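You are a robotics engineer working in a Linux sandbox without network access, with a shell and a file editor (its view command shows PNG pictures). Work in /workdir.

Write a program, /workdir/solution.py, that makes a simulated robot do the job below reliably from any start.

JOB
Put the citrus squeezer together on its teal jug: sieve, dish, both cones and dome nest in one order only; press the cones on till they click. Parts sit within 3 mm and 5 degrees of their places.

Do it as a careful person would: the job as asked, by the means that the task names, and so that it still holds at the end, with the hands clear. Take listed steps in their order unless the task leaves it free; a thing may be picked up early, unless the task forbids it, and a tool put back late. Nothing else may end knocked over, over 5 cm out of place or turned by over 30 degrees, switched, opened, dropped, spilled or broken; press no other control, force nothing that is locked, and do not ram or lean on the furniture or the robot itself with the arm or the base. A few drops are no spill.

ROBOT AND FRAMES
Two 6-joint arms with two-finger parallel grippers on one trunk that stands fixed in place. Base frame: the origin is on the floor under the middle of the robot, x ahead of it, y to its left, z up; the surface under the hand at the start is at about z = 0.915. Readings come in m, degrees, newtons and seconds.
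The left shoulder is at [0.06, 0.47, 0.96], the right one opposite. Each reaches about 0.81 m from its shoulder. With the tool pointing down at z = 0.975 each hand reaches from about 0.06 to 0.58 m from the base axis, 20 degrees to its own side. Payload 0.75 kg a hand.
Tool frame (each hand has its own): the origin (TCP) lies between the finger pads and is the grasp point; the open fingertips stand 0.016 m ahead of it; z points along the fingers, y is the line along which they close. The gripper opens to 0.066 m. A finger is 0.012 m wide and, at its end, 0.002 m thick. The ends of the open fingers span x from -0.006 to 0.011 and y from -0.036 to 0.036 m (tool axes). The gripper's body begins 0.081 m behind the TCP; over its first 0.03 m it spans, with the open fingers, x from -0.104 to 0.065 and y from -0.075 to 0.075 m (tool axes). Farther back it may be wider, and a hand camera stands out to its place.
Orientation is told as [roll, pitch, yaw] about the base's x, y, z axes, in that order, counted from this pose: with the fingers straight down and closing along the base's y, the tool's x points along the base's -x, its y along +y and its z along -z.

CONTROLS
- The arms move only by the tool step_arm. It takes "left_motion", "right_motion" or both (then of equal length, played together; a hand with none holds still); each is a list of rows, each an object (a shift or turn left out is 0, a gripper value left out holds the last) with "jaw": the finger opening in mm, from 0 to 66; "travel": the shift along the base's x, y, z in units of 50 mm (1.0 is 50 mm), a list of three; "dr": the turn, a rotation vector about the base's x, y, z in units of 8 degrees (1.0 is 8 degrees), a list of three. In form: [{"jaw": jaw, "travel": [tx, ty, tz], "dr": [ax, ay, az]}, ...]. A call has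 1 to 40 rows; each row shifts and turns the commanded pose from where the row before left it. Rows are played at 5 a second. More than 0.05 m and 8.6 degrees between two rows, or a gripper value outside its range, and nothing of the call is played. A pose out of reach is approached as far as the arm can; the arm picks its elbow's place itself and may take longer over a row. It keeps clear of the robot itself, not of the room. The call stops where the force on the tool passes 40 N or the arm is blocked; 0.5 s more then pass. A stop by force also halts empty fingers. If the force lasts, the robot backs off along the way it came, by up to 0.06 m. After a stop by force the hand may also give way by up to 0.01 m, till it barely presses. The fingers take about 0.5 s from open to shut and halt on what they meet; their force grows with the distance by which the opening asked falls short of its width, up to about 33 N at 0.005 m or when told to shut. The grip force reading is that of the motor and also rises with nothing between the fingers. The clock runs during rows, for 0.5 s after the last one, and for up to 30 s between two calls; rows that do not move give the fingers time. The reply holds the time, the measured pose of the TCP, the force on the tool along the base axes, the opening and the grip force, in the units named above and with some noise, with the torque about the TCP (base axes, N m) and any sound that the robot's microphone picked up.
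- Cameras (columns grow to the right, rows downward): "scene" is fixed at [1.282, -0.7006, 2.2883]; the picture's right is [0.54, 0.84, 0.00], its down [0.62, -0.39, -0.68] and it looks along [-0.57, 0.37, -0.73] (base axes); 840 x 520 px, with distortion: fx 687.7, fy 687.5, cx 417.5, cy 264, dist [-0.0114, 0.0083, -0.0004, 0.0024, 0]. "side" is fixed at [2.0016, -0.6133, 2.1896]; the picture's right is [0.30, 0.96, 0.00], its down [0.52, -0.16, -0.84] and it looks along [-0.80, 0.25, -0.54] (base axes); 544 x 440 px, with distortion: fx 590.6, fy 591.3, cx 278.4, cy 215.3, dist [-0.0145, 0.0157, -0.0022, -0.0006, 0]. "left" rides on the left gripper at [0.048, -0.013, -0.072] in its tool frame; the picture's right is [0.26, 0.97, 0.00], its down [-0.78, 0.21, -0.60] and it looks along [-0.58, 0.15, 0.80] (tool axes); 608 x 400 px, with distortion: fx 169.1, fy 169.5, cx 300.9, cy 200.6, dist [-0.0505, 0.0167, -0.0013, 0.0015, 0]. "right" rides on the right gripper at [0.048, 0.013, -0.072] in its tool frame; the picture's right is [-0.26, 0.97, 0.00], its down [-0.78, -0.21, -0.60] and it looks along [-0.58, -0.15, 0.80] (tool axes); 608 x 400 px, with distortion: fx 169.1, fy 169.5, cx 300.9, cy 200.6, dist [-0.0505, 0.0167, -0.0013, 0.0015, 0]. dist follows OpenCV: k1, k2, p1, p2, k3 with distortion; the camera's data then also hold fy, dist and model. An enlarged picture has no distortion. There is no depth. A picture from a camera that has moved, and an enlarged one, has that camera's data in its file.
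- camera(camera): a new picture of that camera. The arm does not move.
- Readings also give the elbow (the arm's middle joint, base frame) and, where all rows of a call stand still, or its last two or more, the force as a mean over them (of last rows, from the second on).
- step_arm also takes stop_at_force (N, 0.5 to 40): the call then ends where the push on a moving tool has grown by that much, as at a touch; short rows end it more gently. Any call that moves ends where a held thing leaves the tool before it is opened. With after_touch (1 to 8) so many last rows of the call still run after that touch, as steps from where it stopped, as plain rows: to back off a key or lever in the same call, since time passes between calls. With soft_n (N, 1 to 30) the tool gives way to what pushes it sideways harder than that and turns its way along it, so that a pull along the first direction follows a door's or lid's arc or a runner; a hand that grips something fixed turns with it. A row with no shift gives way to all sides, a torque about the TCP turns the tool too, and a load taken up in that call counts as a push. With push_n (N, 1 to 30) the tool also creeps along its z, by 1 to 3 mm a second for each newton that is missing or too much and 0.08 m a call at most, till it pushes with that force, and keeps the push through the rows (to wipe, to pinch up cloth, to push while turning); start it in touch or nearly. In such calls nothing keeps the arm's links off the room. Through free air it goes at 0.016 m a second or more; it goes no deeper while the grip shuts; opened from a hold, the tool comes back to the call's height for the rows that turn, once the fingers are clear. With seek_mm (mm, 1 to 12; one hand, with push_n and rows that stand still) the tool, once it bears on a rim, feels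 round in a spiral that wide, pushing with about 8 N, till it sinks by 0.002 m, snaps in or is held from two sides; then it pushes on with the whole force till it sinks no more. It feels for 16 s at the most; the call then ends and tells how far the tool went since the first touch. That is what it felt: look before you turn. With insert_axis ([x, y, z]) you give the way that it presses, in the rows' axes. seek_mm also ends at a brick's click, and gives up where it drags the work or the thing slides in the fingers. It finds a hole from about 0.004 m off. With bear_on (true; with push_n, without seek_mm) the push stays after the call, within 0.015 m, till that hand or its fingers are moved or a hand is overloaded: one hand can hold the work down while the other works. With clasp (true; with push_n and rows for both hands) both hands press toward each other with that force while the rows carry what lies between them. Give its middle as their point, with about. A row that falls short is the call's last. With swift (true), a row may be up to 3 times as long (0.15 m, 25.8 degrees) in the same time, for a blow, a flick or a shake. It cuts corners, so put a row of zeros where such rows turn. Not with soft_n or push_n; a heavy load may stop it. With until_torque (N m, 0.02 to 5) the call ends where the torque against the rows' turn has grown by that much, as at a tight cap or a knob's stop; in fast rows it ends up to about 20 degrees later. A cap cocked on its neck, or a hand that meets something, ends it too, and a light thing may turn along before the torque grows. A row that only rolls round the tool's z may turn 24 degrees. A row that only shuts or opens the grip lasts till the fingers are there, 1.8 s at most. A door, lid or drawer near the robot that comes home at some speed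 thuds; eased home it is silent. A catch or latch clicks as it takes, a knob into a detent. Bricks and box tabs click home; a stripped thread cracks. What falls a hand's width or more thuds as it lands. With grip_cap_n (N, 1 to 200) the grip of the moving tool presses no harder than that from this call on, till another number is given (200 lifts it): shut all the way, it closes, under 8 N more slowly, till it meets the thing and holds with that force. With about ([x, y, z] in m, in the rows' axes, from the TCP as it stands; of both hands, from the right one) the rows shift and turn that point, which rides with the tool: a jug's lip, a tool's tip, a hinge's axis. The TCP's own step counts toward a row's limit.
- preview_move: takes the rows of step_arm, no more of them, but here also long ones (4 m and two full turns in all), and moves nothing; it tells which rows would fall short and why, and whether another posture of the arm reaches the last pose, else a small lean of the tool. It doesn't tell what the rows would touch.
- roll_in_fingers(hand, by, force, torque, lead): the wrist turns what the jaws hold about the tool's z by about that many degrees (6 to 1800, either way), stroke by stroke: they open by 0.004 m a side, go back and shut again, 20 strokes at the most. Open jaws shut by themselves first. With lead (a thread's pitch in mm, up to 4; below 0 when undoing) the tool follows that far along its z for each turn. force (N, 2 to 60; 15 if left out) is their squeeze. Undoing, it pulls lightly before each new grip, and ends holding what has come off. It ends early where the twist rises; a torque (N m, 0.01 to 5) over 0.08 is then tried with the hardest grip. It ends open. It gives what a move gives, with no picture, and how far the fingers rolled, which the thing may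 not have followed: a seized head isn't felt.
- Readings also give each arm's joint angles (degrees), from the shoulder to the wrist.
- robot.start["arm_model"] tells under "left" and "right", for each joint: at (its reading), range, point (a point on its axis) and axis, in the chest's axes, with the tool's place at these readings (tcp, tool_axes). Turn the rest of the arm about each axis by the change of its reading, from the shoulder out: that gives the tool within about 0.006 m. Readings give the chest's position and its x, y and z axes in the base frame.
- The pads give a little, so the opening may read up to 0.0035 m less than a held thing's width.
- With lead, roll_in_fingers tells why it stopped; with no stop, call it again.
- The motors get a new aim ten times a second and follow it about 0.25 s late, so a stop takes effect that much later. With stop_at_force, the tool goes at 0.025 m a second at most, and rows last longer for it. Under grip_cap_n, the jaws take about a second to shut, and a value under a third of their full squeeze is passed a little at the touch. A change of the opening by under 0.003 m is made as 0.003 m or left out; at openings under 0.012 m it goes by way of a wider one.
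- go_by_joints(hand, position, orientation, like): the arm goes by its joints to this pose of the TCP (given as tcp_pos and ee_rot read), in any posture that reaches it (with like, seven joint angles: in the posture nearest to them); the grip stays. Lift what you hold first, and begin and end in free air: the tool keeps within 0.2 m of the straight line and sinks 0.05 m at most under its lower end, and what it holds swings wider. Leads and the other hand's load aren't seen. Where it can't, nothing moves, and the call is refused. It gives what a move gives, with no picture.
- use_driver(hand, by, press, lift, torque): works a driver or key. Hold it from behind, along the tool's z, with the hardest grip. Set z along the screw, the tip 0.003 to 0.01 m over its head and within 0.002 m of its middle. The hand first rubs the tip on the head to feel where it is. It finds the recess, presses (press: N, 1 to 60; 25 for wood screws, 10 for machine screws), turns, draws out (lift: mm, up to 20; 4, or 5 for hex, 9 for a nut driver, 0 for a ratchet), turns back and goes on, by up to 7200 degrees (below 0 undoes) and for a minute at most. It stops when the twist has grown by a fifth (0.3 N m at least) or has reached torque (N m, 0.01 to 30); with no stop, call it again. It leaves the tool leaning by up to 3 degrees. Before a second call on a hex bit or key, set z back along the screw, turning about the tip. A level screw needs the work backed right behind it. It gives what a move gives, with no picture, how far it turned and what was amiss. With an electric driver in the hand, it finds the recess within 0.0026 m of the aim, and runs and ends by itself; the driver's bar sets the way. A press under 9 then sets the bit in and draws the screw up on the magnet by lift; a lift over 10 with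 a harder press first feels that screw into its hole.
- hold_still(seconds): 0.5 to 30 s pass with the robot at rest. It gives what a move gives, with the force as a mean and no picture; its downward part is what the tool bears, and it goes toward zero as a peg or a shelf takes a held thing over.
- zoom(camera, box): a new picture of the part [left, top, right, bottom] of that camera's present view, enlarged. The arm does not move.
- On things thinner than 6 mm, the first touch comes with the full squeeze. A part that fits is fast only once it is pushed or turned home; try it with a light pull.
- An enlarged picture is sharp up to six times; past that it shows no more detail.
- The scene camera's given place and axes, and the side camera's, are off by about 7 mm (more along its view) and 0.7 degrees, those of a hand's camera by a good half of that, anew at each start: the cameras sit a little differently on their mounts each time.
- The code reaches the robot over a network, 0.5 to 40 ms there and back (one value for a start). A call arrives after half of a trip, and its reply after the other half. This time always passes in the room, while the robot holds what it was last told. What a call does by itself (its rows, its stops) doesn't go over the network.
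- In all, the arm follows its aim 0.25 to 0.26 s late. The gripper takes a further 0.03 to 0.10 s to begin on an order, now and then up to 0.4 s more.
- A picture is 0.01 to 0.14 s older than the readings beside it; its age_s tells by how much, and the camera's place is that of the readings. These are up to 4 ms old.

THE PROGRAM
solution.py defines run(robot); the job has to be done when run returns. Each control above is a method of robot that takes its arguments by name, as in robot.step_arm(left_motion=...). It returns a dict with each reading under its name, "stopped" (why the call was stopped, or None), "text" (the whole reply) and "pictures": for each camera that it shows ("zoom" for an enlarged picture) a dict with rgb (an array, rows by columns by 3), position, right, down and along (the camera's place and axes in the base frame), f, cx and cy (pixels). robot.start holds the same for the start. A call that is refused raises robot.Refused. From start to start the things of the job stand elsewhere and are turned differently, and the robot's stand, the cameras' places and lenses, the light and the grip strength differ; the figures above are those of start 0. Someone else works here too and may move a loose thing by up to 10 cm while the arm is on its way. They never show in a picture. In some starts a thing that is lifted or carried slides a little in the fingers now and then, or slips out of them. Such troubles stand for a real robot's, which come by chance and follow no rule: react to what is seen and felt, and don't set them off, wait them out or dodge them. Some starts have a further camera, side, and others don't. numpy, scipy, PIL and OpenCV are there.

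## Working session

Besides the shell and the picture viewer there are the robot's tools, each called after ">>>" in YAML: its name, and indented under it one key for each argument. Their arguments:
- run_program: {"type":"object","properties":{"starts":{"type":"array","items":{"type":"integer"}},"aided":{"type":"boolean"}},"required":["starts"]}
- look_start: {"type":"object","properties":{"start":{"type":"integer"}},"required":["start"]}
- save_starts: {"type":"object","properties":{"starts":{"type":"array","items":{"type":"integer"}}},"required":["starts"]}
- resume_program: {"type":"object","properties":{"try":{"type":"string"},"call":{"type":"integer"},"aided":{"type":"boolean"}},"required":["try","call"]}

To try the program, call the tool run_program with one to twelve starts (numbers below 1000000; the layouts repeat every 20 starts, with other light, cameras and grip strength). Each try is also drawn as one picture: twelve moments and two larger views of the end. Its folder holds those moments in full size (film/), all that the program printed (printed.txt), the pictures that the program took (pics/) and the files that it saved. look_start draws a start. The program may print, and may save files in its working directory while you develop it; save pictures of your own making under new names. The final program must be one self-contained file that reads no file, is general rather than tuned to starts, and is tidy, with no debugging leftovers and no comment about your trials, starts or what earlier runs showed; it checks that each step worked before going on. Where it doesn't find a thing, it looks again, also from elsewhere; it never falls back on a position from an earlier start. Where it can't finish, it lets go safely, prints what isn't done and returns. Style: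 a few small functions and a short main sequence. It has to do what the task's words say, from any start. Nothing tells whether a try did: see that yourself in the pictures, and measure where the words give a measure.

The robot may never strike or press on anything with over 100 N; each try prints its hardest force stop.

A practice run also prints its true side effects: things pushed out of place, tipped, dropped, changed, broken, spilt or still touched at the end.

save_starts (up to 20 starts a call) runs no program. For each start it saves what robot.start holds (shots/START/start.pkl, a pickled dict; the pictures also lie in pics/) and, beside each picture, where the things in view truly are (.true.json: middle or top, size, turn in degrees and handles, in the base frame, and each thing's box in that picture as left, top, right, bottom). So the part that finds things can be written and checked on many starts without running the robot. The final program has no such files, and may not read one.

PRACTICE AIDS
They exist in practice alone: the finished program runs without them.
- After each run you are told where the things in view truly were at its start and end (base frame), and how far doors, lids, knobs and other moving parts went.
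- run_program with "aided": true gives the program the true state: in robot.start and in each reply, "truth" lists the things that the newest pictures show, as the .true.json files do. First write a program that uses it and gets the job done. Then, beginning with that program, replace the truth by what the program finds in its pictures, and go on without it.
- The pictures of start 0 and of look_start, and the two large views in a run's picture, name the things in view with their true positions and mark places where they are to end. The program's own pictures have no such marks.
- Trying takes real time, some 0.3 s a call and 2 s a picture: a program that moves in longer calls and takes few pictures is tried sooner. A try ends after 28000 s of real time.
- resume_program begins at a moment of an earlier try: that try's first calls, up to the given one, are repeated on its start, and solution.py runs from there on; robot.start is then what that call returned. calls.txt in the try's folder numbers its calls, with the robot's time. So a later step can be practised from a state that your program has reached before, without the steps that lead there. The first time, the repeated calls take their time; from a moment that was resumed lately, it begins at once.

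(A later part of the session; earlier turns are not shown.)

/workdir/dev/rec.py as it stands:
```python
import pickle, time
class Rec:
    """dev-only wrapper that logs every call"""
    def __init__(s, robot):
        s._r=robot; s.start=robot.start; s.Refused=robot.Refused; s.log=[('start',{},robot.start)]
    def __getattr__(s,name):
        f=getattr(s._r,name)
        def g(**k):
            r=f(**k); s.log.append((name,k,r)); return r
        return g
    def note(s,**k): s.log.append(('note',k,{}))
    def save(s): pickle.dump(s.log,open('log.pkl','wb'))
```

>>> run_program:
  starts: [11,12]
  aided: true

```text
start 11: the program ran to its end; ended at 141 s after 142 calls; force stops 0; side effects: sq dish is still touched; picture: runs/011_start11/film.png
truly, at the start (base frame, m): teal squeezer jug middle [0.479, -0.183, 0.938], turned -37.0 degrees; white pulp sieve middle [0.463, -0.318, 0.925], turned 8.0 degrees; orange pip dish middle [0.496, 0.113, 0.929], turned -124.0 degrees; clear dome middle [0.359, -0.163, 0.946], turned 33.0 degrees; green lime cone middle [0.47, -0.054, 0.932], turned -4.0 degrees; yellow lemon cone middle [0.349, -0.277, 0.94], turned -85.0 degrees; lemon middle [0.671, -0.219, 0.98], turned -48.0 degrees; juicer reamer middle [0.667, -0.027, 0.978], turned -100.0 degrees; lemon middle [0.678, -0.277, 0.955], turned -73.0 degrees; shot glass middle [0.665, 0.2, 0.953], turned -70.0 degrees; lemon bowl middle [0.682, -0.276, 0.957], turned -77.0 degrees; juicer bowl middle [0.666, -0.027, 0.938], turned -100.0 degrees
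truly, at the end (base frame, m): teal squeezer jug middle [0.479, -0.183, 0.938], turned -37.0 degrees; white pulp sieve middle [0.479, -0.183, 0.964], turned 19.0 degrees; orange pip dish middle [0.294, -0.472, 1.148], turned 161.0 degrees; clear dome middle [0.359, -0.163, 0.946], turned 33.0 degrees; green lime cone middle [0.47, -0.054, 0.932], turned -4.0 degrees; yellow lemon cone middle [0.349, -0.277, 0.94], turned -85.0 degrees; measuring cup middle [0.661, 0.478, 0.958], turned 68.0 degrees; lemon flesh middle [0.633, -0.648, 0.958], slid to 0.0 (shut 0.0, open 0.02); lemon half middle [0.633, -0.648, 0.94], turned -90.0 degrees
truly, parts that move: lemon flesh slides from 0 (shut) to 20 (open) mm: 0 at the start, 0 to 0 on the way, 0 at the end
sieve cost 45.49616349382448 right
 picked right 20 1 0.0021 [  8.8 -34.   27.1] [-0.7  0.7]
  goal 32.0 miss [-3.2  1.7 31.6] match 0.81 axes [0.2 0. ] [0.2 0.5] true [-4.   1.  30.5] [1, 0] [1.8, 0.2, 4.4]
  goal 10.0 miss [-0.4  0.   9.5] match 0.81 axes [-0.2 -0.1] [0.5 0.5] true [-1.  -1.   8.5] [1, 0] [-5.7, -4.0, -3.9]
  lower True
  goal 3.0 miss [ 0.4 -0.1  2.6] match 0.81 axes [-0.6 -0.6] [0.7 0.5] true [ 0.  -1.   1.5] [2, 0] [4.3, 5.2, 3.6]
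  lower False
  goal 0.0 miss [ 0.5 -0.1  1.1] match 0.74 axes [-1.5  0.5] [0.9 0.7] true [0.  0.  1.5] [2, 0] [7.6, 6.3, 9.1]
dish cost 115.7605453904461 right
 picked right 20 1 0.0084 [ 7.4  0.7 30.3] [0.5 0.5]
Not done: the jug is not where it was

start 12: the program ran to its end; ended at 110 s after 107 calls; force stops 0; side effects: sq dish is still touched; picture: runs/011_start12/film.png
truly, at the start (base frame, m): teal squeezer jug middle [0.332, 0.098, 0.938], turned 108.0 degrees; white pulp sieve middle [0.495, -0.152, 0.925], turned 83.0 degrees; orange pip dish middle [0.441, -0.003, 0.929], turned 52.0 degrees; clear dome middle [0.494, 0.211, 0.946], turned -100.0 degrees; green lime cone middle [0.415, -0.148, 0.932], turned -147.0 degrees; yellow lemon cone middle [0.424, 0.313, 0.94], turned 77.0 degrees; lemon middle [0.671, -0.019, 0.98], turned -48.0 degrees; lemon middle [0.678, -0.077, 0.955], turned -73.0 degrees; lemon bowl middle [0.682, -0.076, 0.957], turned -77.0 degrees; lemon middle [0.695, -0.13, 0.978], turned -80.0 degrees
truly, at the end (base frame, m): teal squeezer jug middle [0.332, 0.098, 0.938], turned 107.0 degrees; white pulp sieve middle [0.332, 0.098, 0.964], turned 122.0 degrees; orange pip dish middle [0.292, 0.47, 1.139], turned 102.0 degrees; clear dome middle [0.494, 0.211, 0.946], turned -100.0 degrees; green lime cone middle [0.415, -0.148, 0.932], turned -147.0 degrees; yellow lemon cone middle [0.424, 0.313, 0.94], turned 77.0 degrees; lemon half middle [0.633, -0.448, 0.94], turned -90.0 degrees; shot glass middle [0.66, 0.471, 0.953], turned -70.0 degrees; lemon plate middle [0.65, -0.495, 0.925], turned -90.0 degrees; shot glass middle [0.665, 0.4, 0.953], turned -70.0 degrees
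truly, parts that move: lemon flesh slides from 0 (shut) to 20 (open) mm: 0 at the start, 0 to 0 on the way, 0 at the end
sieve cost 47.744222294653945 right
 picked right 25 1 0.002 [ 10.1 -33.4  25.5] [-0.   1.3]
  goal 32.0 miss [-3.1  1.2 30.4] match 0.83 axes [-0.7 -1. ] [-0.4 -0.6] true [-3.   1.  30.5] [1, 0] [-3.0, -4.1, -2.2]
  goal 10.0 miss [ 0.1 -0.7 11.9] match 0.80 axes [-0.1 -0.3] [0.4 0.4] true [ 0.   0.  10.5] [1, 0] [-0.3, -3.8, 0.8]
  goal 10.0 miss [ 0.2  1.  12.3] match 0.80 axes [-0.2 -0.8] [0.3 0.2] true [ 1.   1.  12.5] [1, 0] [-7.6, -15.8, -5.3]
  goal 10.0 miss [-0.3 -0.1 10.3] match 0.81 axes [-0.1 -0.4] [0.4 0.3] true [0.  0.  9.5] [1, 0] [-8.3, -16.6, -5.2]
  lower False
  goal 3.0 miss [-0.3 -0.3  4.6] match 0.79 axes [ 0.1 -0.3] [0.5 0.3] true [1.  0.  3.5] [0, 0] [-0.7, -2.9, 1.6]
  lower False
  goal 0.0 miss [ 0.1 -0.   1.3] match 0.78 axes [-0.8 -0.3] [0.6 0.9] true [1.  1.  0.5] [1, 0] [3.4, 7.8, 8.0]
dish cost 38.44581148819704 left
 picked left 20 1 0.0086 [ 7.9 -0.1 28.3] [-0.2 -0.4]
Not done: the jug is not where it was
```

```bash
cd /workdir; cat runs/011_start11/fits.txt | cut -c1-120; ls runs/011_start11/pics | tail -3; ls runs/011_start12/pics | tail -3; cat dev/mont.py; python dev/mont.py dev/a.png 3 608 $(ls runs/011_start11/fit_*.jpg | tail -21 | head -9) $(ls runs/011_start11/pics/*.png | tail -1) $(ls runs/011_start12/pics/*.png | tail -1) $(ls runs/011_start11/fit_*.jpg | tail -1)
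```

```text
[1 call 2] fingers 0.94 [-2.   2.8  3.2] [-2.   2.8  3.2] [0. 0.]
[3 call 4] dish 0.77 [500.7 109.4 918.8] [-1.3  3.4  3.8] [-1.3 -0.2]
[4 call 5] lemon cone 0.23 [ 342.1 -241.3  924.8] [ 2.1 12.7  9.8] [-1.1 -0. ]
[5 call 6] dome 0.50 [ 354.1 -167.2  915.9] [ -1.9 -13.2   0.9] [-0.2  0.1]
[7 call 9] jug 0.18 [ 465.3 -160.1  904.8] [  9.3  -0.1 -10.2] [-1.8  2. ]
[8 call 10] lime cone 0.87 [469.4 -61.1 915.9] [ 1.4 -3.1  0.9] [-0.   0.9]
[9 call 11] lemon cone 0.35 [ 344.6 -275.8  915.5] [  2.6 -11.8   0.5] [0.5 0.1]
[10 call 12] lemon cone 0.61 [ 341.8 -312.7  900. ] [ -0.2  -0.7 -15. ] [-2.3  0.2]
[11 call 13] dome 0.64 [ 355.4 -168.4  918.7] [1.4 7.6 3.7] [-0.1  0.3]
[12 call 16] fingers 0.90 [ 5.8 -0.3 -5.6] [ 5.8 -0.3 -5.6] [0. 0.]
[14 call 18] jug 0.84 [ 475.  -186.4  909.7] [ 5.   3.6 -5.3] [1.  1.2]
[15 call 19] sieve 0.83 [ 465.7 -317.5  913.9] [ 1.7  4.5 -1.1] [0.2 0. ]
[17 call 26] sieve 0.81 [ 463.2 -317.6  914.9] [-0.8  0.4 -0.1] [ 0.5 -0.3]
[18 call 30] sieve 0.75 [ 465.5 -319.9  914.2] [ 0.3 -1.  -0.9] [-0.4  0.1]
[19 call 34] sieve 0.73 [ 465.  -319.9  914.2] [-0.1 -0.2  0.2] [-0.1  0. ]
[20 call 38] sieve 0.71 [ 465.  -319.6  914. ] [-0.   0.3 -0.3] [ 0.1 -0. ]
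[21 call 43] sieve 0.73 [ 461.6 -321.2  945.8] [-1.9 -1.1  0.8] [-0.7  0.7]
[23 call 47] jug 0.89 [ 481.7 -184.   913.1] [-2.3 -6.  -1.9] [-0.9 -0.1]
[24 call 49] sieve 0.75 [ 477.2 -183.5  983.5] [-0.5  0.2 -0.3] [0.2 0. ]
[24 call 49] jug 0.81 [ 480.3 -185.5  913. ] [ 2.  -1.1  0.4] [0.2 0.5]
[25 call 58] sieve 0.74 [ 480.4 -185.   961.5] [0.2 0.2 0.3] [-0.2 -0.1]
[25 call 58] jug 0.81 [ 480.4 -185.3  913. ] [0.1 0.2 0.1] [0.5 0.5]
[26 call 64] sieve 0.76 [ 481.1 -185.2  954.5] [-0.1 -0.2 -0.1] [-0.6 -0.6]
[26 call 64] jug 0.81 [ 480.2 -185.5  912.8] [-0.2 -0.2 -0.2] [0.7 0.5]
[27 call 70] sieve 0.76 [ 481.5 -185.   953.5] [ 0.5 -0.5  0.9] [-1.5  0.5]
[27 call 70] jug 0.74 [ 480.3 -185.4  913.4] [0.1 0.1 0.6] [0.9 0.7]
[29 call 77] dish 0.81 [495.5 109.9 918.1] [-2.5 -0.1  3.1] [ 0.2 -0.2]
[30 call 81] dish 0.82 [495.7 109.1 917.9] [-0.7 -0.1 -0.3] [-0.  -0.1]
[31 call 87] dish 0.80 [495.5 108.6 918.2] [-0.2 -0.4  0.3] [0. 0.]
[32 call 89] dish 0.77 [495.5 108.4 917.3] [ 0.  -0.3 -0.9] [-0.1  0. ]
[33 call 100] dish 0.81 [495.5 110.6 940.5] [-0.6  0.2  0.7] [ 0.4 -0.4]
[35 call 121] dish 0.80 [364.2   1.  912.6] [ 2.2 -1.  -2.4] [-0.1  0.8]
[36 call 124] dish 0.79 [364.9   2.2 912.3] [ 0.9 -1.8 -0.7] [-0.1  0.1]
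[37 call 127] dish 0.79 [365.    2.  912.8] [ 0.1 -0.3  0.5] [0.  0.1]
[38 call 130] dish 0.79 [364.6   1.7 912.3] [-0.4 -0.4 -0.4] [ 0.1 -0. ]
[39 call 137] dish 0.81 [363.3   1.5 938.1] [-0.3  0.7  0.6] [0.5 0.5]
158_zoom.png
162_zoom.json
162_zoom.png
118_zoom.png
122_zoom.json
122_zoom.png
import sys, cv2, numpy as np
# usage: mont.py out cols width files...
out=sys.argv[1]; cols=int(sys.argv[2]); w=int(sys.argv[3]); fs=sys.argv[4:]
ims=[]
for f in fs:
    i=cv2.imread(f); h=int(i.shape[0]*w/i.shape[1]); i=cv2.resize(i,(w,h),interpolation=cv2.INTER_AREA if w<i.shape[1] else cv2.INTER_CUBIC)
    cv2.putText(i,'/'.join(f.split('/')[-3:]).replace('/pics',''),(4,14),0,0.45,(255,0,255),1); ims.append(i)
H=max(i.shape[0] for i in ims)
ims=[np.pad(i,((0,H-i.shape[0]),(0,0),(0,0))) for i in ims]
while len(ims)%cols: ims.append(np.zeros_like(ims[0]))
cv2.imwrite(out,np.vstack([np.hstack(ims[k:k+cols]) for k in range(0,len(ims),cols)]))
```

View /workdir/dev/a.png

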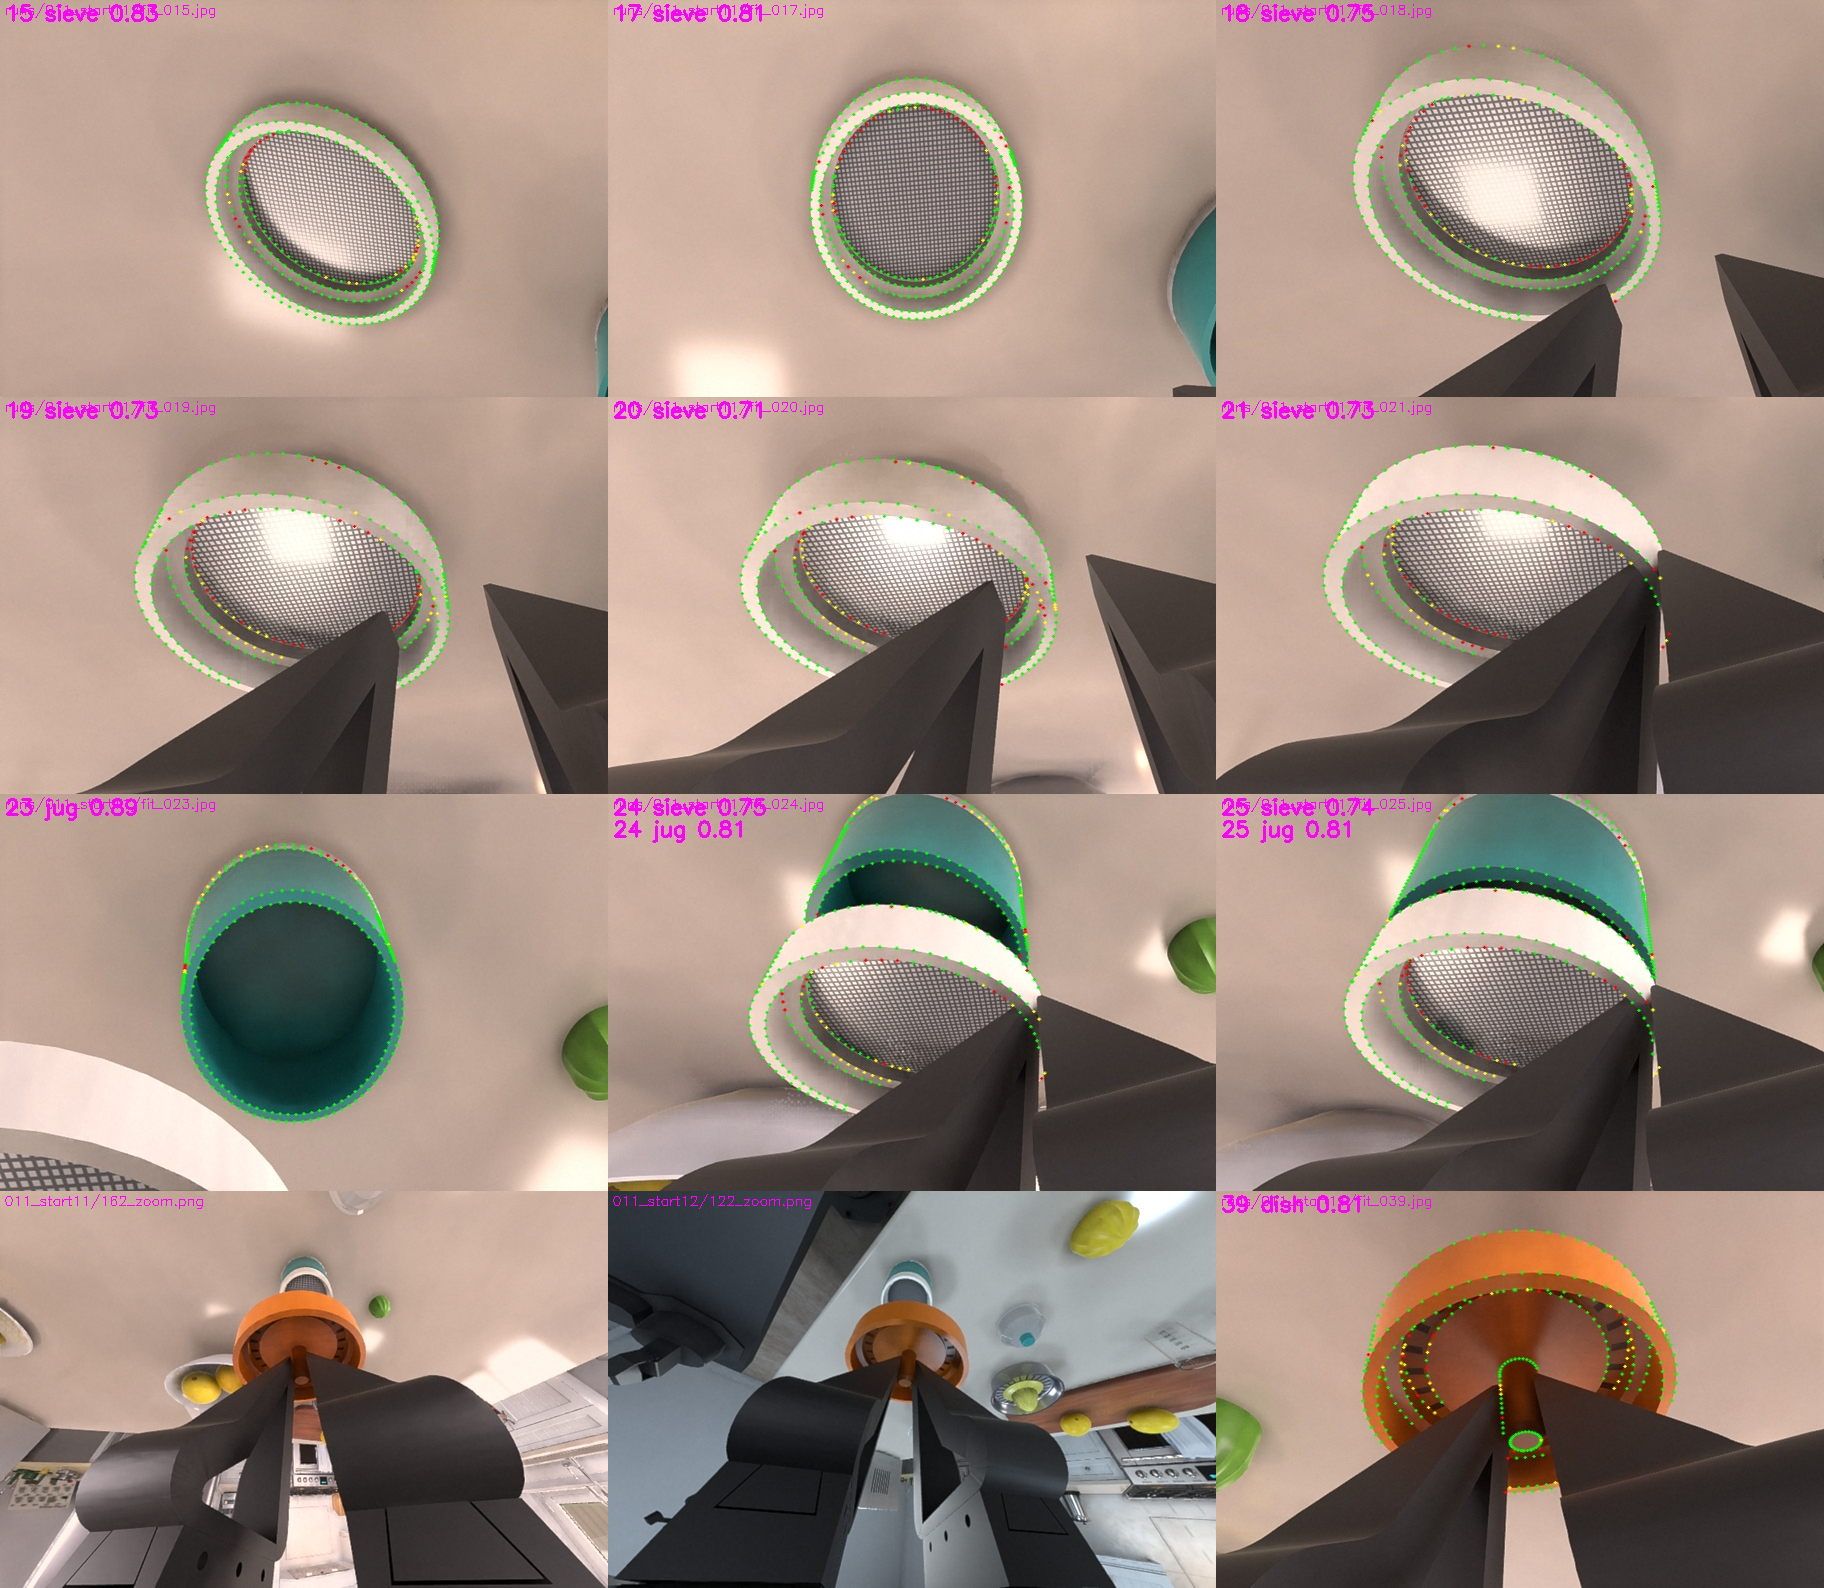

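```bash
cd /workdir/dev; cat build.sh; wc -l src/*.py; cat src/a_head.py src/b_parts.py src/c_vision.py
```

```text
cd /workdir; if [ "$1" = final ]; then cat dev/src/[a-z]_*.py > solution.py; else cat dev/rec.py dev/src/[a-z]_*.py dev/hook.py > solution.py; fi; python -c "import solution"
   57 src/a_head.py
  119 src/b_parts.py
  123 src/c_vision.py
  139 src/d_arm.py
   76 src/e_hand.py
  207 src/f_job.py
  721 total
"""Puts the citrus squeezer together on its jug: sieve, dish, lime cone, lemon cone, dome.

Every part is a body of revolution, and its place is found by fitting its outline to a picture.
The arms' readings hold only over short ways, so each grasp and each setting-down is steered
by the camera on the hand that does it. Lengths are in metres and angles in degrees.
"""
from dataclasses import dataclass
from functools import partial
from typing import NamedTuple, Optional

import cv2
import numpy as np
from scipy.ndimage import gaussian_filter1d
from scipy.spatial.transform import Rotation

TABLE = 0.915
UP = np.array([0.0, 0.0, 1.0])
TOOL_DOWN = np.diag([-1.0, 1.0, -1.0])
TIPS = 0.016          # the fingertips stand this far ahead of the tool point
HAND_LENGTH = 0.2     # wrist to tool point
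ARM_REACH = 0.58      # shoulder to wrist, a little short of a straight elbow
TRAVEL_HEIGHT = TABLE + 0.22


class Trouble(Exception):
    """A step has not worked."""


def length(v):
    return np.linalg.norm(v, axis=-1)


def unit(v):
    return v / np.maximum(length(v), 1e-12)[..., None]


def turn(vector):
    """The matrix of a rotation vector given in radians."""
    return Rotation.from_rotvec(vector).as_matrix()


def turn_between(a, b):
    """The rotation vector, in radians, that takes orientation a to orientation b."""
    return Rotation.from_matrix(b @ a.T).as_rotvec()


def frame(axis):
    """Rows of a right-handed frame whose third row is the axis."""
    first = unit(np.cross([0, 1, 0] if abs(axis[1]) < 0.9 else [1, 0, 0], axis))
    return np.array([first, np.cross(axis, first), axis])


def tool_axes(heading, tilt):
    """The tool pointing down, tilted outward along the heading, with the fingers closing level."""
    return Rotation.from_euler('yz', [-tilt, heading], degrees=True).as_matrix() @ TOOL_DOWN


class Pose(NamedTuple):
    """The middle of a part's underside, and the direction of its axis."""
    foot: np.ndarray
    axis: np.ndarray = UP

    def at(self, height):
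        return self.foot + height * self.axis


class Shape:
    """A body of revolution: its section in mm, and which of the section's corners and sides show as edges."""

    def __init__(self, section, corners, sides):
        self.section, self.corners, self.sides = np.array(section) / 1000, corners, sides
        self.radius, self.height = self.section.max(0)
        self.solid = np.zeros((160, 400), np.uint8)
        cv2.fillPoly(self.solid, [np.int32(np.array(section)[:, ::-1] * 64 + [72, 0])], 1, shift=4)
        self.solid = cv2.erode(self.solid, np.ones((3, 3)))

    def hides(self, pose, points, eye):
        rays = points[:, None] + unit(eye - points)[:, None] * np.arange(0.001, 0.1, 0.001)[:, None] - pose.foot
        height = rays @ pose.axis
        radius = length(rays - height[..., None] * pose.axis)
        return self.solid[(radius * 4000 + 0.5).clip(0, 159).astype(int), (height * 4000 + 5).clip(0, 399).astype(int)].any(1)

    def edges(self, pose, eye):
        """Points on the edges that the eye sees, and at each the direction across the edge."""
        axes = frame(pose.axis)
        local_eye, points, normals = axes @ (eye - pose.foot), [], []
        for radius, height in self.section[self.corners]:
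            angle = np.linspace(0, 2 * np.pi, int(24 + radius * 1500), endpoint=False)
            points.append(np.c_[radius * np.cos(angle), radius * np.sin(angle), 0 * angle + height])
            normals.append(np.cross(np.c_[-np.sin(angle), np.cos(angle), 0 * angle], points[-1] - local_eye))
        for side in self.sides:
            low, high = self.section[side:side + 2]
            out, up = unit((high - low)[::-1] * [1, -1])
            count = max(2, int(length(high - low) / 0.0015))
            radius, height = (low + (np.arange(count)[:, None] + 0.5) / count * (high - low)).T
            cosine = (out * radius + up * (height - local_eye[2])) / (out * length(local_eye[:2]) + 1e-9)
            for sign in (1, -1):
                angle = np.arctan2(local_eye[1], local_eye[0]) + sign * np.arccos(cosine.clip(-1, 1))
                points.append(np.c_[radius * np.cos(angle), radius * np.sin(angle), height][abs(cosine) < 1])
                normals.append(np.c_[out * np.cos(angle), out * np.sin(angle), 0 * angle + up][abs(cosine) < 1])
        points, normals = np.vstack(points) @ axes + pose.foot, np.vstack(normals) @ axes
        seen = ~self.hides(pose, points, eye)
        return points[seen], normals[seen]


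class Fingers:
    """The two tapered fingers at some opening, in the tool's frame."""
    radius, height = 0.04, 0.0

    def __init__(self, opening):
        self.opening = opening

    def section(self, back):
        """Least and greatest x, and least and greatest distance from the middle, so far behind the tips."""
        half = self.opening / 2
        return -0.002 - 0.375 * back, 0.008 + 0.173 * back, half + 0.105 * back, half + 0.0014 + 0.517 * back

    def edges(self, pose, eye):
        back = np.linspace(0, 0.025, 26)
        low, high, inner, outer = self.section(back)
        tip = np.c_[np.linspace(low[0], high[0], 14), np.full(14, inner[0]), np.full(14, TIPS)]
        lines = [line * [1, side, 1] + pose.foot for side in (1, -1)
                 for line in (np.c_[high, outer, TIPS - back], np.c_[low, inner, TIPS - back], tip)]
        return np.vstack(lines), np.vstack([np.cross(line[1] - line[0], line - eye) for line in lines])

    def contain(self, points, margin):
        back = TIPS - points[..., 2]
        low, high, inner, outer = self.section(back)
        x, y = points[..., 0], abs(points[..., 1])
        return (back > -margin) & (x > low - margin) & (x < high + margin) & (y > inner) & (y < outer + margin)

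    def hull(self):
        """Points on the outside of the fingers, the gripper's body and its camera."""
        back = np.linspace(0, 0.08, 9)
        low, high, _, outer = self.section(back)
        points = [np.c_[x, side * outer.clip(0, 0.075), TIPS - back] for x in (low, high) for side in (1, -1)]
        points += [[x, y, -0.081] for x in np.linspace(-0.104, 0.065, 6) for y in np.linspace(-0.075, 0.075, 6)]
        points += [[x, y, z] for x, z in ((0.066, -0.058), (0.09, -0.085)) for y in (-0.04, 0, 0.04)]
        return np.vstack(points)


@dataclass(frozen=True)
class Part:
    name: str
    shape: Shape
    hue: Optional[float]        # of the patch by which it is noticed; none for white
    patch: tuple                # radius and height of that patch
    seat: float = 0.0           # height of its foot in the finished squeezer
    entry: float = 0.0          # how far it slides down into or over the part below
    grip_height: float = 0.0    # of the fingertips' lowest corner
    grip_width: float = 0.0
    grip_offset: float = 0.0    # from the axis; not zero for a grasp of the wall
    clicks: bool = False


BOWL = [(0, 0), (30.6, 0), (30.6, 7), (35, 7), (35, 21), (32.2, 21), (32.2, 10), (28.4, 10)]
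JUG = Part('jug', Shape([(0, 0), (35, 0), (35, 4.5), (35, 46), (32.2, 46), (32.2, 4), (0, 4)], [1, 2, 3, 4], [2]),
           hue=178, patch=(0.035, 0.035))
SIEVE = Part('sieve', Shape(BOWL + [(28.4, 4), (0, 4)], [1, 3, 4, 5, 6, 7, 8], [1, 3]),
             hue=None, patch=(0.032, 0.019), seat=0.039, entry=0.007,
             grip_height=0.012, grip_width=0.0028, grip_offset=0.0336)
DISH = Part('dish', Shape(BOWL + [(28.4, 4.5), (23, 4.5), (23, 6), (4.9, 6), (4.9, 26), (3.5, 28), (0, 28)],
                          [1, 3, 4, 5, 6, 7, 8, 10, 11, 13], [1, 3, 11]),
            hue=20, patch=(0.035, 0.015), seat=0.053, entry=0.007, grip_height=0.014, grip_width=0.0098)
LIME = Part('lime cone', Shape([(0, 0), (14.8, 0), (14.7, 14), (14.3, 18), (12.9, 22), (11, 26), (7.7, 30), (4.4, 32.5), (0, 34)],
                               [1], [1, 2, 3, 4, 5, 6]),
            hue=95, patch=(0.015, 0.015), seat=0.059, entry=0.022, grip_height=0.010, grip_width=0.029, clicks=True)
LEMON = Part('lemon cone', Shape([(0, 0), (23, 0), (22.5, 20), (22, 25), (20.4, 30), (18, 35), (14.5, 40), (9.7, 45), (0, 50)],
                                 [1], [1, 2, 3, 4, 5, 6]),
             hue=55, patch=(0.023, 0.022), seat=0.059, entry=0.034, grip_height=0.015, grip_width=0.045, clicks=True)
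DOME = Part('dome', Shape([(0, 0), (30.6, 0), (30.6, 7), (35, 7), (35, 10.2), (32, 10.2), (32, 35), (21.5, 48.4), (8.6, 48.4),
                           (8.6, 61.5), (7.5, 63), (0, 63)], [1, 3, 4, 5, 6, 7, 8, 9], [5, 6, 8]),
            hue=178, patch=(0.0095, 0.057), seat=0.067, entry=0.007, grip_height=0.052, grip_width=0.0172)
ORDER = (SIEVE, DISH, LIME, LEMON, DOME)


class View:
    """An undistorted picture and the place that it was taken from."""

    def __init__(self, picture, eye, axes):
        self.rgb, self.eye, self.axes = picture['rgb'].astype(np.float32), eye, axes
        self.f, self.middle = picture['f'], np.array([picture['cx'], picture['cy']])
        self.size = np.array(self.rgb.shape[1::-1])
        smooth = cv2.GaussianBlur(self.rgb, (0, 0), 0.9)
        grey = smooth.mean(2, keepdims=True)
        self.tones = np.dstack([grey, 1.2 * (smooth - grey)]) / np.float32(np.percentile(grey, 80) + 5)

    def project(self, points):
        local = (points - self.eye) @ self.axes.T
        return local[..., :2] / np.maximum(local[..., 2:], 1e-3) * self.f + self.middle

    def sample(self, image, pixels):
        pixels = pixels.astype(np.float32)
        return cv2.remap(image, pixels[..., 0], pixels[..., 1], cv2.INTER_LINEAR, borderMode=cv2.BORDER_REPLICATE)

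    def contains(self, pixels):
        return ((pixels > 3) & (pixels < self.size - 4)).all(-1)


def colour_match(rgb, hue):
    """From 0 to 1, how much each pixel of a picture of the table has that hue (or none)."""
    grey = rgb.mean(2)
    balanced = cv2.GaussianBlur(rgb / np.median(rgb[grey >= np.median(grey)], axis=0), (0, 0), 0.8)
    hues, saturation, value = cv2.split(cv2.cvtColor(balanced.astype(np.float32), cv2.COLOR_RGB2HSV))
    coloured = ((saturation - 0.15) / 0.2).clip(0, 1) * (value > 0.06)
    return 1 - coloured if hue is None else coloured * np.exp(-(((hues - hue + 180) % 360 - 180) / 20) ** 4)


def sightings(view, part, height):
    """Up to three places, the likeliest first, where the part may stand with its foot at that height."""
    pitch, (radius, rise) = 0.002, part.patch
    grid = np.stack(np.meshgrid(np.arange(0.15, 0.65, pitch), np.arange(-0.6, 0.6, pitch), [height + rise]), -1)[:, :, 0]
    pixels = view.project(grid)
    match = view.sample(colour_match(view.rgb, part.hue), pixels) * view.contains(pixels)
    span = np.arange(-int(2 * radius / pitch), int(2 * radius / pitch) + 1) * pitch
    around = span + 1j * span[:, None]

    def mean(image, weights):
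        return cv2.filter2D(image.astype(np.float32), -1, (weights / abs(weights).sum()).astype(np.float32))

    score = mean(match, 1.0 * (abs(around) < 0.85 * radius))
    if part.hue is None:
        grey = view.sample(view.tones[..., 0], pixels)
        down, across = np.gradient(grey)
        slope = (across + 1j * down) ** 2 * view.contains(pixels)
        slope /= abs(slope) + 0.02 ** 2
        ring = np.exp(-((abs(around) - radius) / 0.004) ** 2 + 2j * np.angle(around))
        score = score ** 6 * 0.64 * (mean(slope.real, ring.real) + mean(slope.imag, ring.imag))
        score *= mean(grey, 1.0 * (abs(around) < 0.7 * radius)) < mean(grey, abs(ring))
    else:
        score -= mean(match, 1.0 * (abs(abs(around) - 1.7 * radius) < 0.3 * radius))
    peaks = np.argwhere((score == cv2.dilate(score, np.ones((21, 21)))) & (score > (0.3 if part.hue is None else 0.5)))
    return [grid[tuple(peak)] - rise * UP for peak in sorted(peaks, key=lambda peak: -score[tuple(peak)])[:3]]


def edge_evidence(view, shape, pose, reach, covers):
    """Searches across each modelled edge, so many pixels to either side, for edges in the picture.

    Gives their offsets and strengths, and how many pixels each modelled edge moves with the pose.
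    """
    points, normals = shape.edges(pose, view.eye)
    seen = view.contains(view.project(points))
    for hides in covers:
        seen &= ~hides(points, view.eye)
    if seen.sum() < 12:
        raise Trouble('too little is in view')
    points, across = points[seen], unit(normals[seen] @ view.axes[:2].T)
    local = (points - view.eye) @ view.axes.T
    shift = np.c_[across, -(across * local[:, :2]).sum(1) / local[:, 2]] @ view.axes * (view.f / local[:, 2:])
    jacobian = np.c_[shift, np.cross(points - pose.at(shape.height / 2), shift) @ frame(pose.axis)[:2].T]
    steps = np.arange(-reach, reach + 1)
    lines = view.project(points)[:, None] + steps[:, None] * across[:, None]
    strips = np.array([view.sample(view.tones, lines + k * across[:, None, ::-1] * [1, -1]) for k in (-4, -2, 0, 2, 4)])
    slope = length(np.gradient(strips.mean(0), axis=1))
    texture = gaussian_filter1d((np.diff(strips, axis=0) ** 2).sum(3).mean(0), 1.5, axis=1)[:, 1:-1]
    before, here, after = slope[:, :-2], slope[:, 1:-1], slope[:, 2:]
    peak = (here > before) & (here >= after)
    strengths = peak * here ** 2 / (here ** 2 + 0.003 ** 2 + 0.75 * texture)
    offsets = steps[1:-1] + peak * 0.5 * (before - after) / np.minimum(before - 2 * here + after, -1e-9)
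    return offsets, strengths, jacobian


def displaced(pose, change, pivot_height):
    axis = turn(change[3:] @ frame(pose.axis)[:2]) @ pose.axis
    return Pose(pose.at(pivot_height) + change[:3] - pivot_height * axis, axis)


def fit(view, shape, pose, aside, depth, tilt, covers=()):
    """The pose near the given one at which the shape's edges best match the picture, and the share that match.

    aside, depth and tilt say how uncertain the given pose is across and along the line of sight, and in its axis.
    """
    random, sight = np.random.default_rng(0), pose.at(shape.height / 2) - view.eye
    scale, total = view.f / max(sight @ view.axes[2], 0.02), np.zeros(5)
    prior = np.diag([aside] * 3 + [np.radians(tilt)] * 2) ** 2
    prior[:3, :3] += (depth ** 2 - aside ** 2) * np.outer(unit(sight), unit(sight))
    for share in (1, 0.5):
        spread = share * scale * (aside + shape.radius * (depth / length(sight) + np.radians(tilt) / 2))
        reach = int(2.5 * spread) + 6
        _, strengths, jacobian = edge_evidence(view, shape, pose, reach, covers)
        change, covariance = np.zeros(5), prior * share ** 2
        for blur in np.geomspace(max(spread / 5, 1.5), 1.2, 7):
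            table = gaussian_filter1d(cv2.dilate(np.float32(strengths), np.ones((1, 2 * int(blur) + 1))), 0.6 * blur, axis=1)
            trials = random.multivariate_normal(change, covariance, 1500)
            scores = table[np.arange(len(table)), (trials @ jacobian.T + reach - 0.5).clip(0, 2 * reach - 2).astype(int)].mean(1)
            scores -= 0.004 * ((trials + total) @ np.linalg.inv(prior) * (trials + total)).sum(1)
            best = trials[np.argsort(scores)[-40:]]
            change, covariance = best.mean(0), 1.5 * np.cov(best.T) + 0.03 * covariance
        pose, total = displaced(pose, change, shape.height / 2), total + change
    for blur in (2.5, 2.0, 1.5, 1.2, 1.0):
        offsets, strengths, jacobian = edge_evidence(view, shape, pose, 8, covers)
        strengths = strengths * np.exp(-0.5 * (offsets / blur) ** 2)
        offset, weight = offsets[np.arange(len(offsets)), strengths.argmax(1)], strengths.max(1)
        stiffness = 2 * np.linalg.inv(prior)
        change = np.linalg.solve(jacobian.T * weight @ jacobian + stiffness, jacobian.T @ (weight * offset) - stiffness @ total)
        pose, total = displaced(pose, change, shape.height / 2), total + change
    return pose, weight.mean()
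```

```bash
cd /workdir/dev; cat src/d_arm.py src/e_hand.py
```

```text
class Linkage:
    """Kinematics of one arm."""
    JOINTS = [0, 1, 3, 4, 5, 6]

    def __init__(self, start, side):
        model, chest = start['arm_model'][side], np.array(start['chest position'])
        self.zero = np.array(model['at'])[self.JOINTS]
        self.points = np.array(model['point'])[self.JOINTS] + chest
        self.axes = unit(np.array(model['axis'], float)[self.JOINTS])
        self.tcp, self.tool = np.array(model['tcp']) + chest, np.array(model['tool_axes']).T

    def forward(self, angles):
        """Tool point, tool axes and Jacobian."""
        rotation, shift, axes, points = np.eye(3), np.zeros(3), [], []
        for axis, point, step in zip(self.axes, self.points, turn(self.axes * np.radians(angles - self.zero)[:, None])):
            axes.append(rotation @ axis)
            points.append(rotation @ point + shift)
            shift, rotation = shift + rotation @ (point - step @ point), rotation @ step
        tcp = rotation @ self.tcp + shift
        return tcp, rotation @ self.tool, np.c_[np.cross(axes, tcp - points), axes].T

    def inverse(self, tcp, axes, angles):
        for _ in range(12):
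            here, turned, jacobian = self.forward(angles)
            error = np.r_[tcp - here, turn_between(turned, axes)]
            if length(error) < 1e-5:
                break
            step = np.linalg.solve(jacobian.T @ jacobian + 1e-5 * np.eye(6), jacobian.T @ error)
            angles = angles + np.degrees(step).clip(-15, 15)
        return angles


class Arm:
    """One arm. Friction holds each joint short of its aim, so the aims are set ahead by that much."""
    PLAY = np.array([0.1, 1.0, 0.3, 0.17, 0.17, 0.17])
    FINE_JOINTS = [0, 2, 4]     # waist, elbow and wrist; the shoulder sticks too much for small steps

    def __init__(self, robot, side):
        self.robot, self.side, self.linkage = robot, side, Linkage(robot.start, side)
        self.shoulder = self.linkage.points[1]
        self.lean = np.eye(3)       # from the tool's orientation as read to the true one
        self.read(robot.start)
        self.aim = self.angles
        self.way = np.zeros(6)      # the way in which each joint was last driven

    def read(self, reply):
        self.reply, self.width = reply, reply[self.side + '_gripper_width']
        self.tcp = np.array(reply[self.side + '_tcp_pos'])
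        self.read_axes = Rotation.from_euler('xyz', reply[self.side + '_ee_rot'], degrees=True).as_matrix() @ TOOL_DOWN
        angles = np.array(reply[self.side + '_joint angles'])[Linkage.JOINTS]
        self.angles = self.linkage.inverse(self.tcp, self.read_axes, angles)

    @property
    def axes(self):
        return self.lean @ self.read_axes

    def play_rows(self, rows, **options):
        self.read(self.robot.step_arm(**{self.side + '_motion': rows}, **options))

    def grip(self, opening):
        self.play_rows([{'jaw': 1000 * opening}, {}])

    def rows_for(self, change, way):
        """The rows that turn the joints by the change and leave each of them driven the given way."""
        start, before, _ = self.linkage.forward(self.aim)
        self.aim, self.way = self.aim + change + (way - self.way) * self.PLAY, way
        end, after, _ = self.linkage.forward(self.aim)
        travel, spin = (end - start) / 0.05, np.degrees(turn_between(before, after)) / 8
        count = int(max(length(travel), length(spin)) * 1.02) + 1
        return count * [{'travel': list(travel / count), 'dr': list(spin / count)}]

    def move(self, tcp, axes, stride=0.02):
        """Goes in a straight line to within a few millimetres of a pose."""
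        shift, spin = tcp - self.tcp, turn_between(self.axes, axes)
        count = int(max(length(shift) / stride, np.degrees(length(spin)) / 4)) + 1
        sag, angles, rows = self.aim - self.angles - self.way * self.PLAY, self.angles, []
        for share in np.linspace(0, 1, count + 1)[1:]:
            goal = self.linkage.inverse(self.tcp + share * shift, self.lean.T @ turn(share * spin) @ self.axes, angles)
            change, angles = goal - angles, goal
            rows += self.rows_for(change, np.sign(change) * (abs(change) > 0.15 * self.PLAY / count))
        for first in range(0, len(rows), 40):
            self.play_rows(rows[first:first + 40])
            if self.reply['stopped']:
                self.aim, self.way = self.angles + sag, np.zeros(6)
                raise Trouble(f'the {self.side} arm was stopped: {self.reply["stopped"]}')

    def nudge(self, shift):
        """Shifts the tool point by a few millimetres."""
        jacobian, change = self.linkage.forward(self.angles)[2][:3], np.zeros(6)
        change[self.FINE_JOINTS] = np.linalg.solve(jacobian[:, self.FINE_JOINTS], shift)
        way = np.sign(change) * (abs(change) * length(jacobian.T) > 0.0003)
        self.play_rows(self.rows_for(0.85 * np.degrees(change) * abs(way), way))

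    def settle(self, tcp, axes, tolerance):
        """Goes to a pose and corrects until the readings agree with it."""
        for _ in range(8):
            miss = tcp - self.tcp
            if length(miss) > 0.007 or np.degrees(length(turn_between(self.axes, axes))) > 2:
                self.move(tcp, axes)
            else:
                self.nudge(miss)
            if length((tcp - self.tcp) * [1, 1, 0.6]) < tolerance:
                break

    def bearing(self, point):
        """Heading and level distance from the shoulder."""
        x, y = point[:2] - self.shoulder[:2]
        return np.degrees(np.arctan2(y, x)), np.hypot(x, y)

    def reaches(self, tcp, axes):
        return length(tcp - HAND_LENGTH * axes[:, 2] - self.shoulder) < ARM_REACH

    def within_reach(self, tcp, axes):
        """The orientation, tilted outward as far as it takes to reach the point."""
        outward = unit(np.cross(tcp - self.shoulder, UP))
        for _ in range(60):
            if self.reaches(tcp, axes):
                break
            axes = turn(np.radians(1) * outward) @ axes
        return axes

    def rise(self):
        top = np.r_[self.tcp[:2], TRAVEL_HEIGHT]
        if self.tcp[2] < TRAVEL_HEIGHT - 0.03:
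            self.move(top, self.within_reach(top, self.axes))

    def look_at(self, spot):
        """Goes, high above the things, to where the camera sees the spot past the fingers."""
        heading, distance = self.bearing(spot)
        tcp = self.shoulder + (spot - self.shoulder) * min(distance - 0.04, 0.54) / distance
        tcp[2] = TRAVEL_HEIGHT
        self.rise()
        self.settle(tcp, self.within_reach(tcp, tool_axes(heading, 15)), 0.015)

    def park(self):
        self.rise()
        self.settle(np.array([0.3, self.shoulder[1], TRAVEL_HEIGHT + 0.02]), tool_axes(0, 0), 0.03)


class Hand(Arm):
    """An arm with its camera, and the part that it holds."""

    def __init__(self, robot, side):
        super().__init__(robot, side)
        self.lens = robot.start['pictures'][side]
        self.lens_axes = np.array([self.lens[key] for key in ('right', 'down', 'along')]) @ self.axes
        self.lens_place = (self.lens['position'] - self.tcp) @ self.axes
        self.lens_error = np.zeros(3)
        self.holds, self.pose_in_hand = None, None

    @property
    def held(self):
        return Pose(self.tcp + self.axes @ self.pose_in_hand.foot, self.axes @ self.pose_in_hand.axis)

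    @held.setter
    def held(self, pose):
        self.pose_in_hand = Pose((pose.foot - self.tcp) @ self.axes, pose.axis @ self.axes)

    def view(self, *balls):
        """A picture that takes in the given balls (middle, radius), or else all that the camera sees."""
        size = np.array(self.lens['rgb'].shape[1::-1])
        low, extent = np.zeros(2), size
        if balls:
            points = np.vstack([middle + radius * sign * self.lens_axes[:2] @ self.axes.T for middle, radius in balls for sign in (1, -1)])
            local = ((points - self.tcp) @ self.axes - self.lens_place + self.lens_error) @ self.lens_axes.T
            pixels = local[:, :2] / np.maximum(local[:, 2:], 0.01) * self.lens['f'] + [self.lens['cx'], self.lens['cy']]
            pixels = pixels.clip(0, size)
            extent = size * max(*(np.ptp(pixels, axis=0) / size), 1 / 5)
            low = ((pixels.min(0) + pixels.max(0) - extent) / 2).clip(0, size - extent)
        picture = self.robot.zoom(camera=self.side, box=[int(v) for v in (*low, *(low + extent))])['pictures']['zoom']
        eye = self.tcp + self.lean @ (picture['position'] - self.tcp) - self.axes @ self.lens_error
        return View(picture, eye, np.array([picture[key] for key in ('right', 'down', 'along')]) @ self.lean.T)

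    def calibrate(self):
        """Finds from the open fingers where the camera truly sits on the hand. Tells whether it could."""
        view = self.view((self.tcp, 0.05))
        view.eye, view.axes = (view.eye - self.tcp) @ self.axes, view.axes @ self.axes
        pose, match = fit(view, Fingers(self.width), Pose(np.zeros(3)), 0.005, 0.006, 0.01)
        if match > 0.55:
            self.lens_error = self.lens_error + pose.foot
        return match > 0.55

    def fingers_hide(self, points, eye):
        rays = eye + unit(points - eye)[:, None] * np.minimum(np.arange(0.04, 0.12, 0.001), length(points - eye)[:, None])[..., None]
        return Fingers(self.width).contain((rays - self.tcp) @ self.axes, 0.0008).any(1)

    def level_by(self, pose):
        """Corrects the tool's orientation by a part that stands upright, and gives that part's corrected pose."""
        correction = turn(np.cross(pose.axis, UP))
        self.lean = correction @ self.lean
        return Pose(self.tcp + correction @ (pose.foot - self.tcp))

    def spot(self, view, part, height):
        """The part's pose if it stands, with its foot at about that height, in this wide view."""
        for foot in sightings(view, part, height):
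            close = self.view((Pose(foot).at(part.shape.height / 2), part.shape.radius + 0.03))
            try:
                pose, match = fit(close, part.shape, Pose(foot), 0.005, 0.015, 1.5 if part.clicks else 4)
            except Trouble:
                continue
            if match > 0.5 and abs(pose.foot[2] - height) < 0.035 and pose.axis[2] > np.cos(np.radians(10)):
                return pose
        return None

    def lower(self, goal, patience=3):
        """Goes down in short steps. Tells whether it got there, or met something on the way."""
        heights = [self.tcp[2]]
        while self.tcp[2] > goal[2] + 0.0007:
            self.nudge(np.r_[(goal - self.tcp)[:2], max(goal[2] - self.tcp[2], -0.0025)])
            heights.append(self.tcp[2])
            if len(heights) > patience and heights[-1 - patience] - heights[-1] < 0.0008:
                return False
        return True
```

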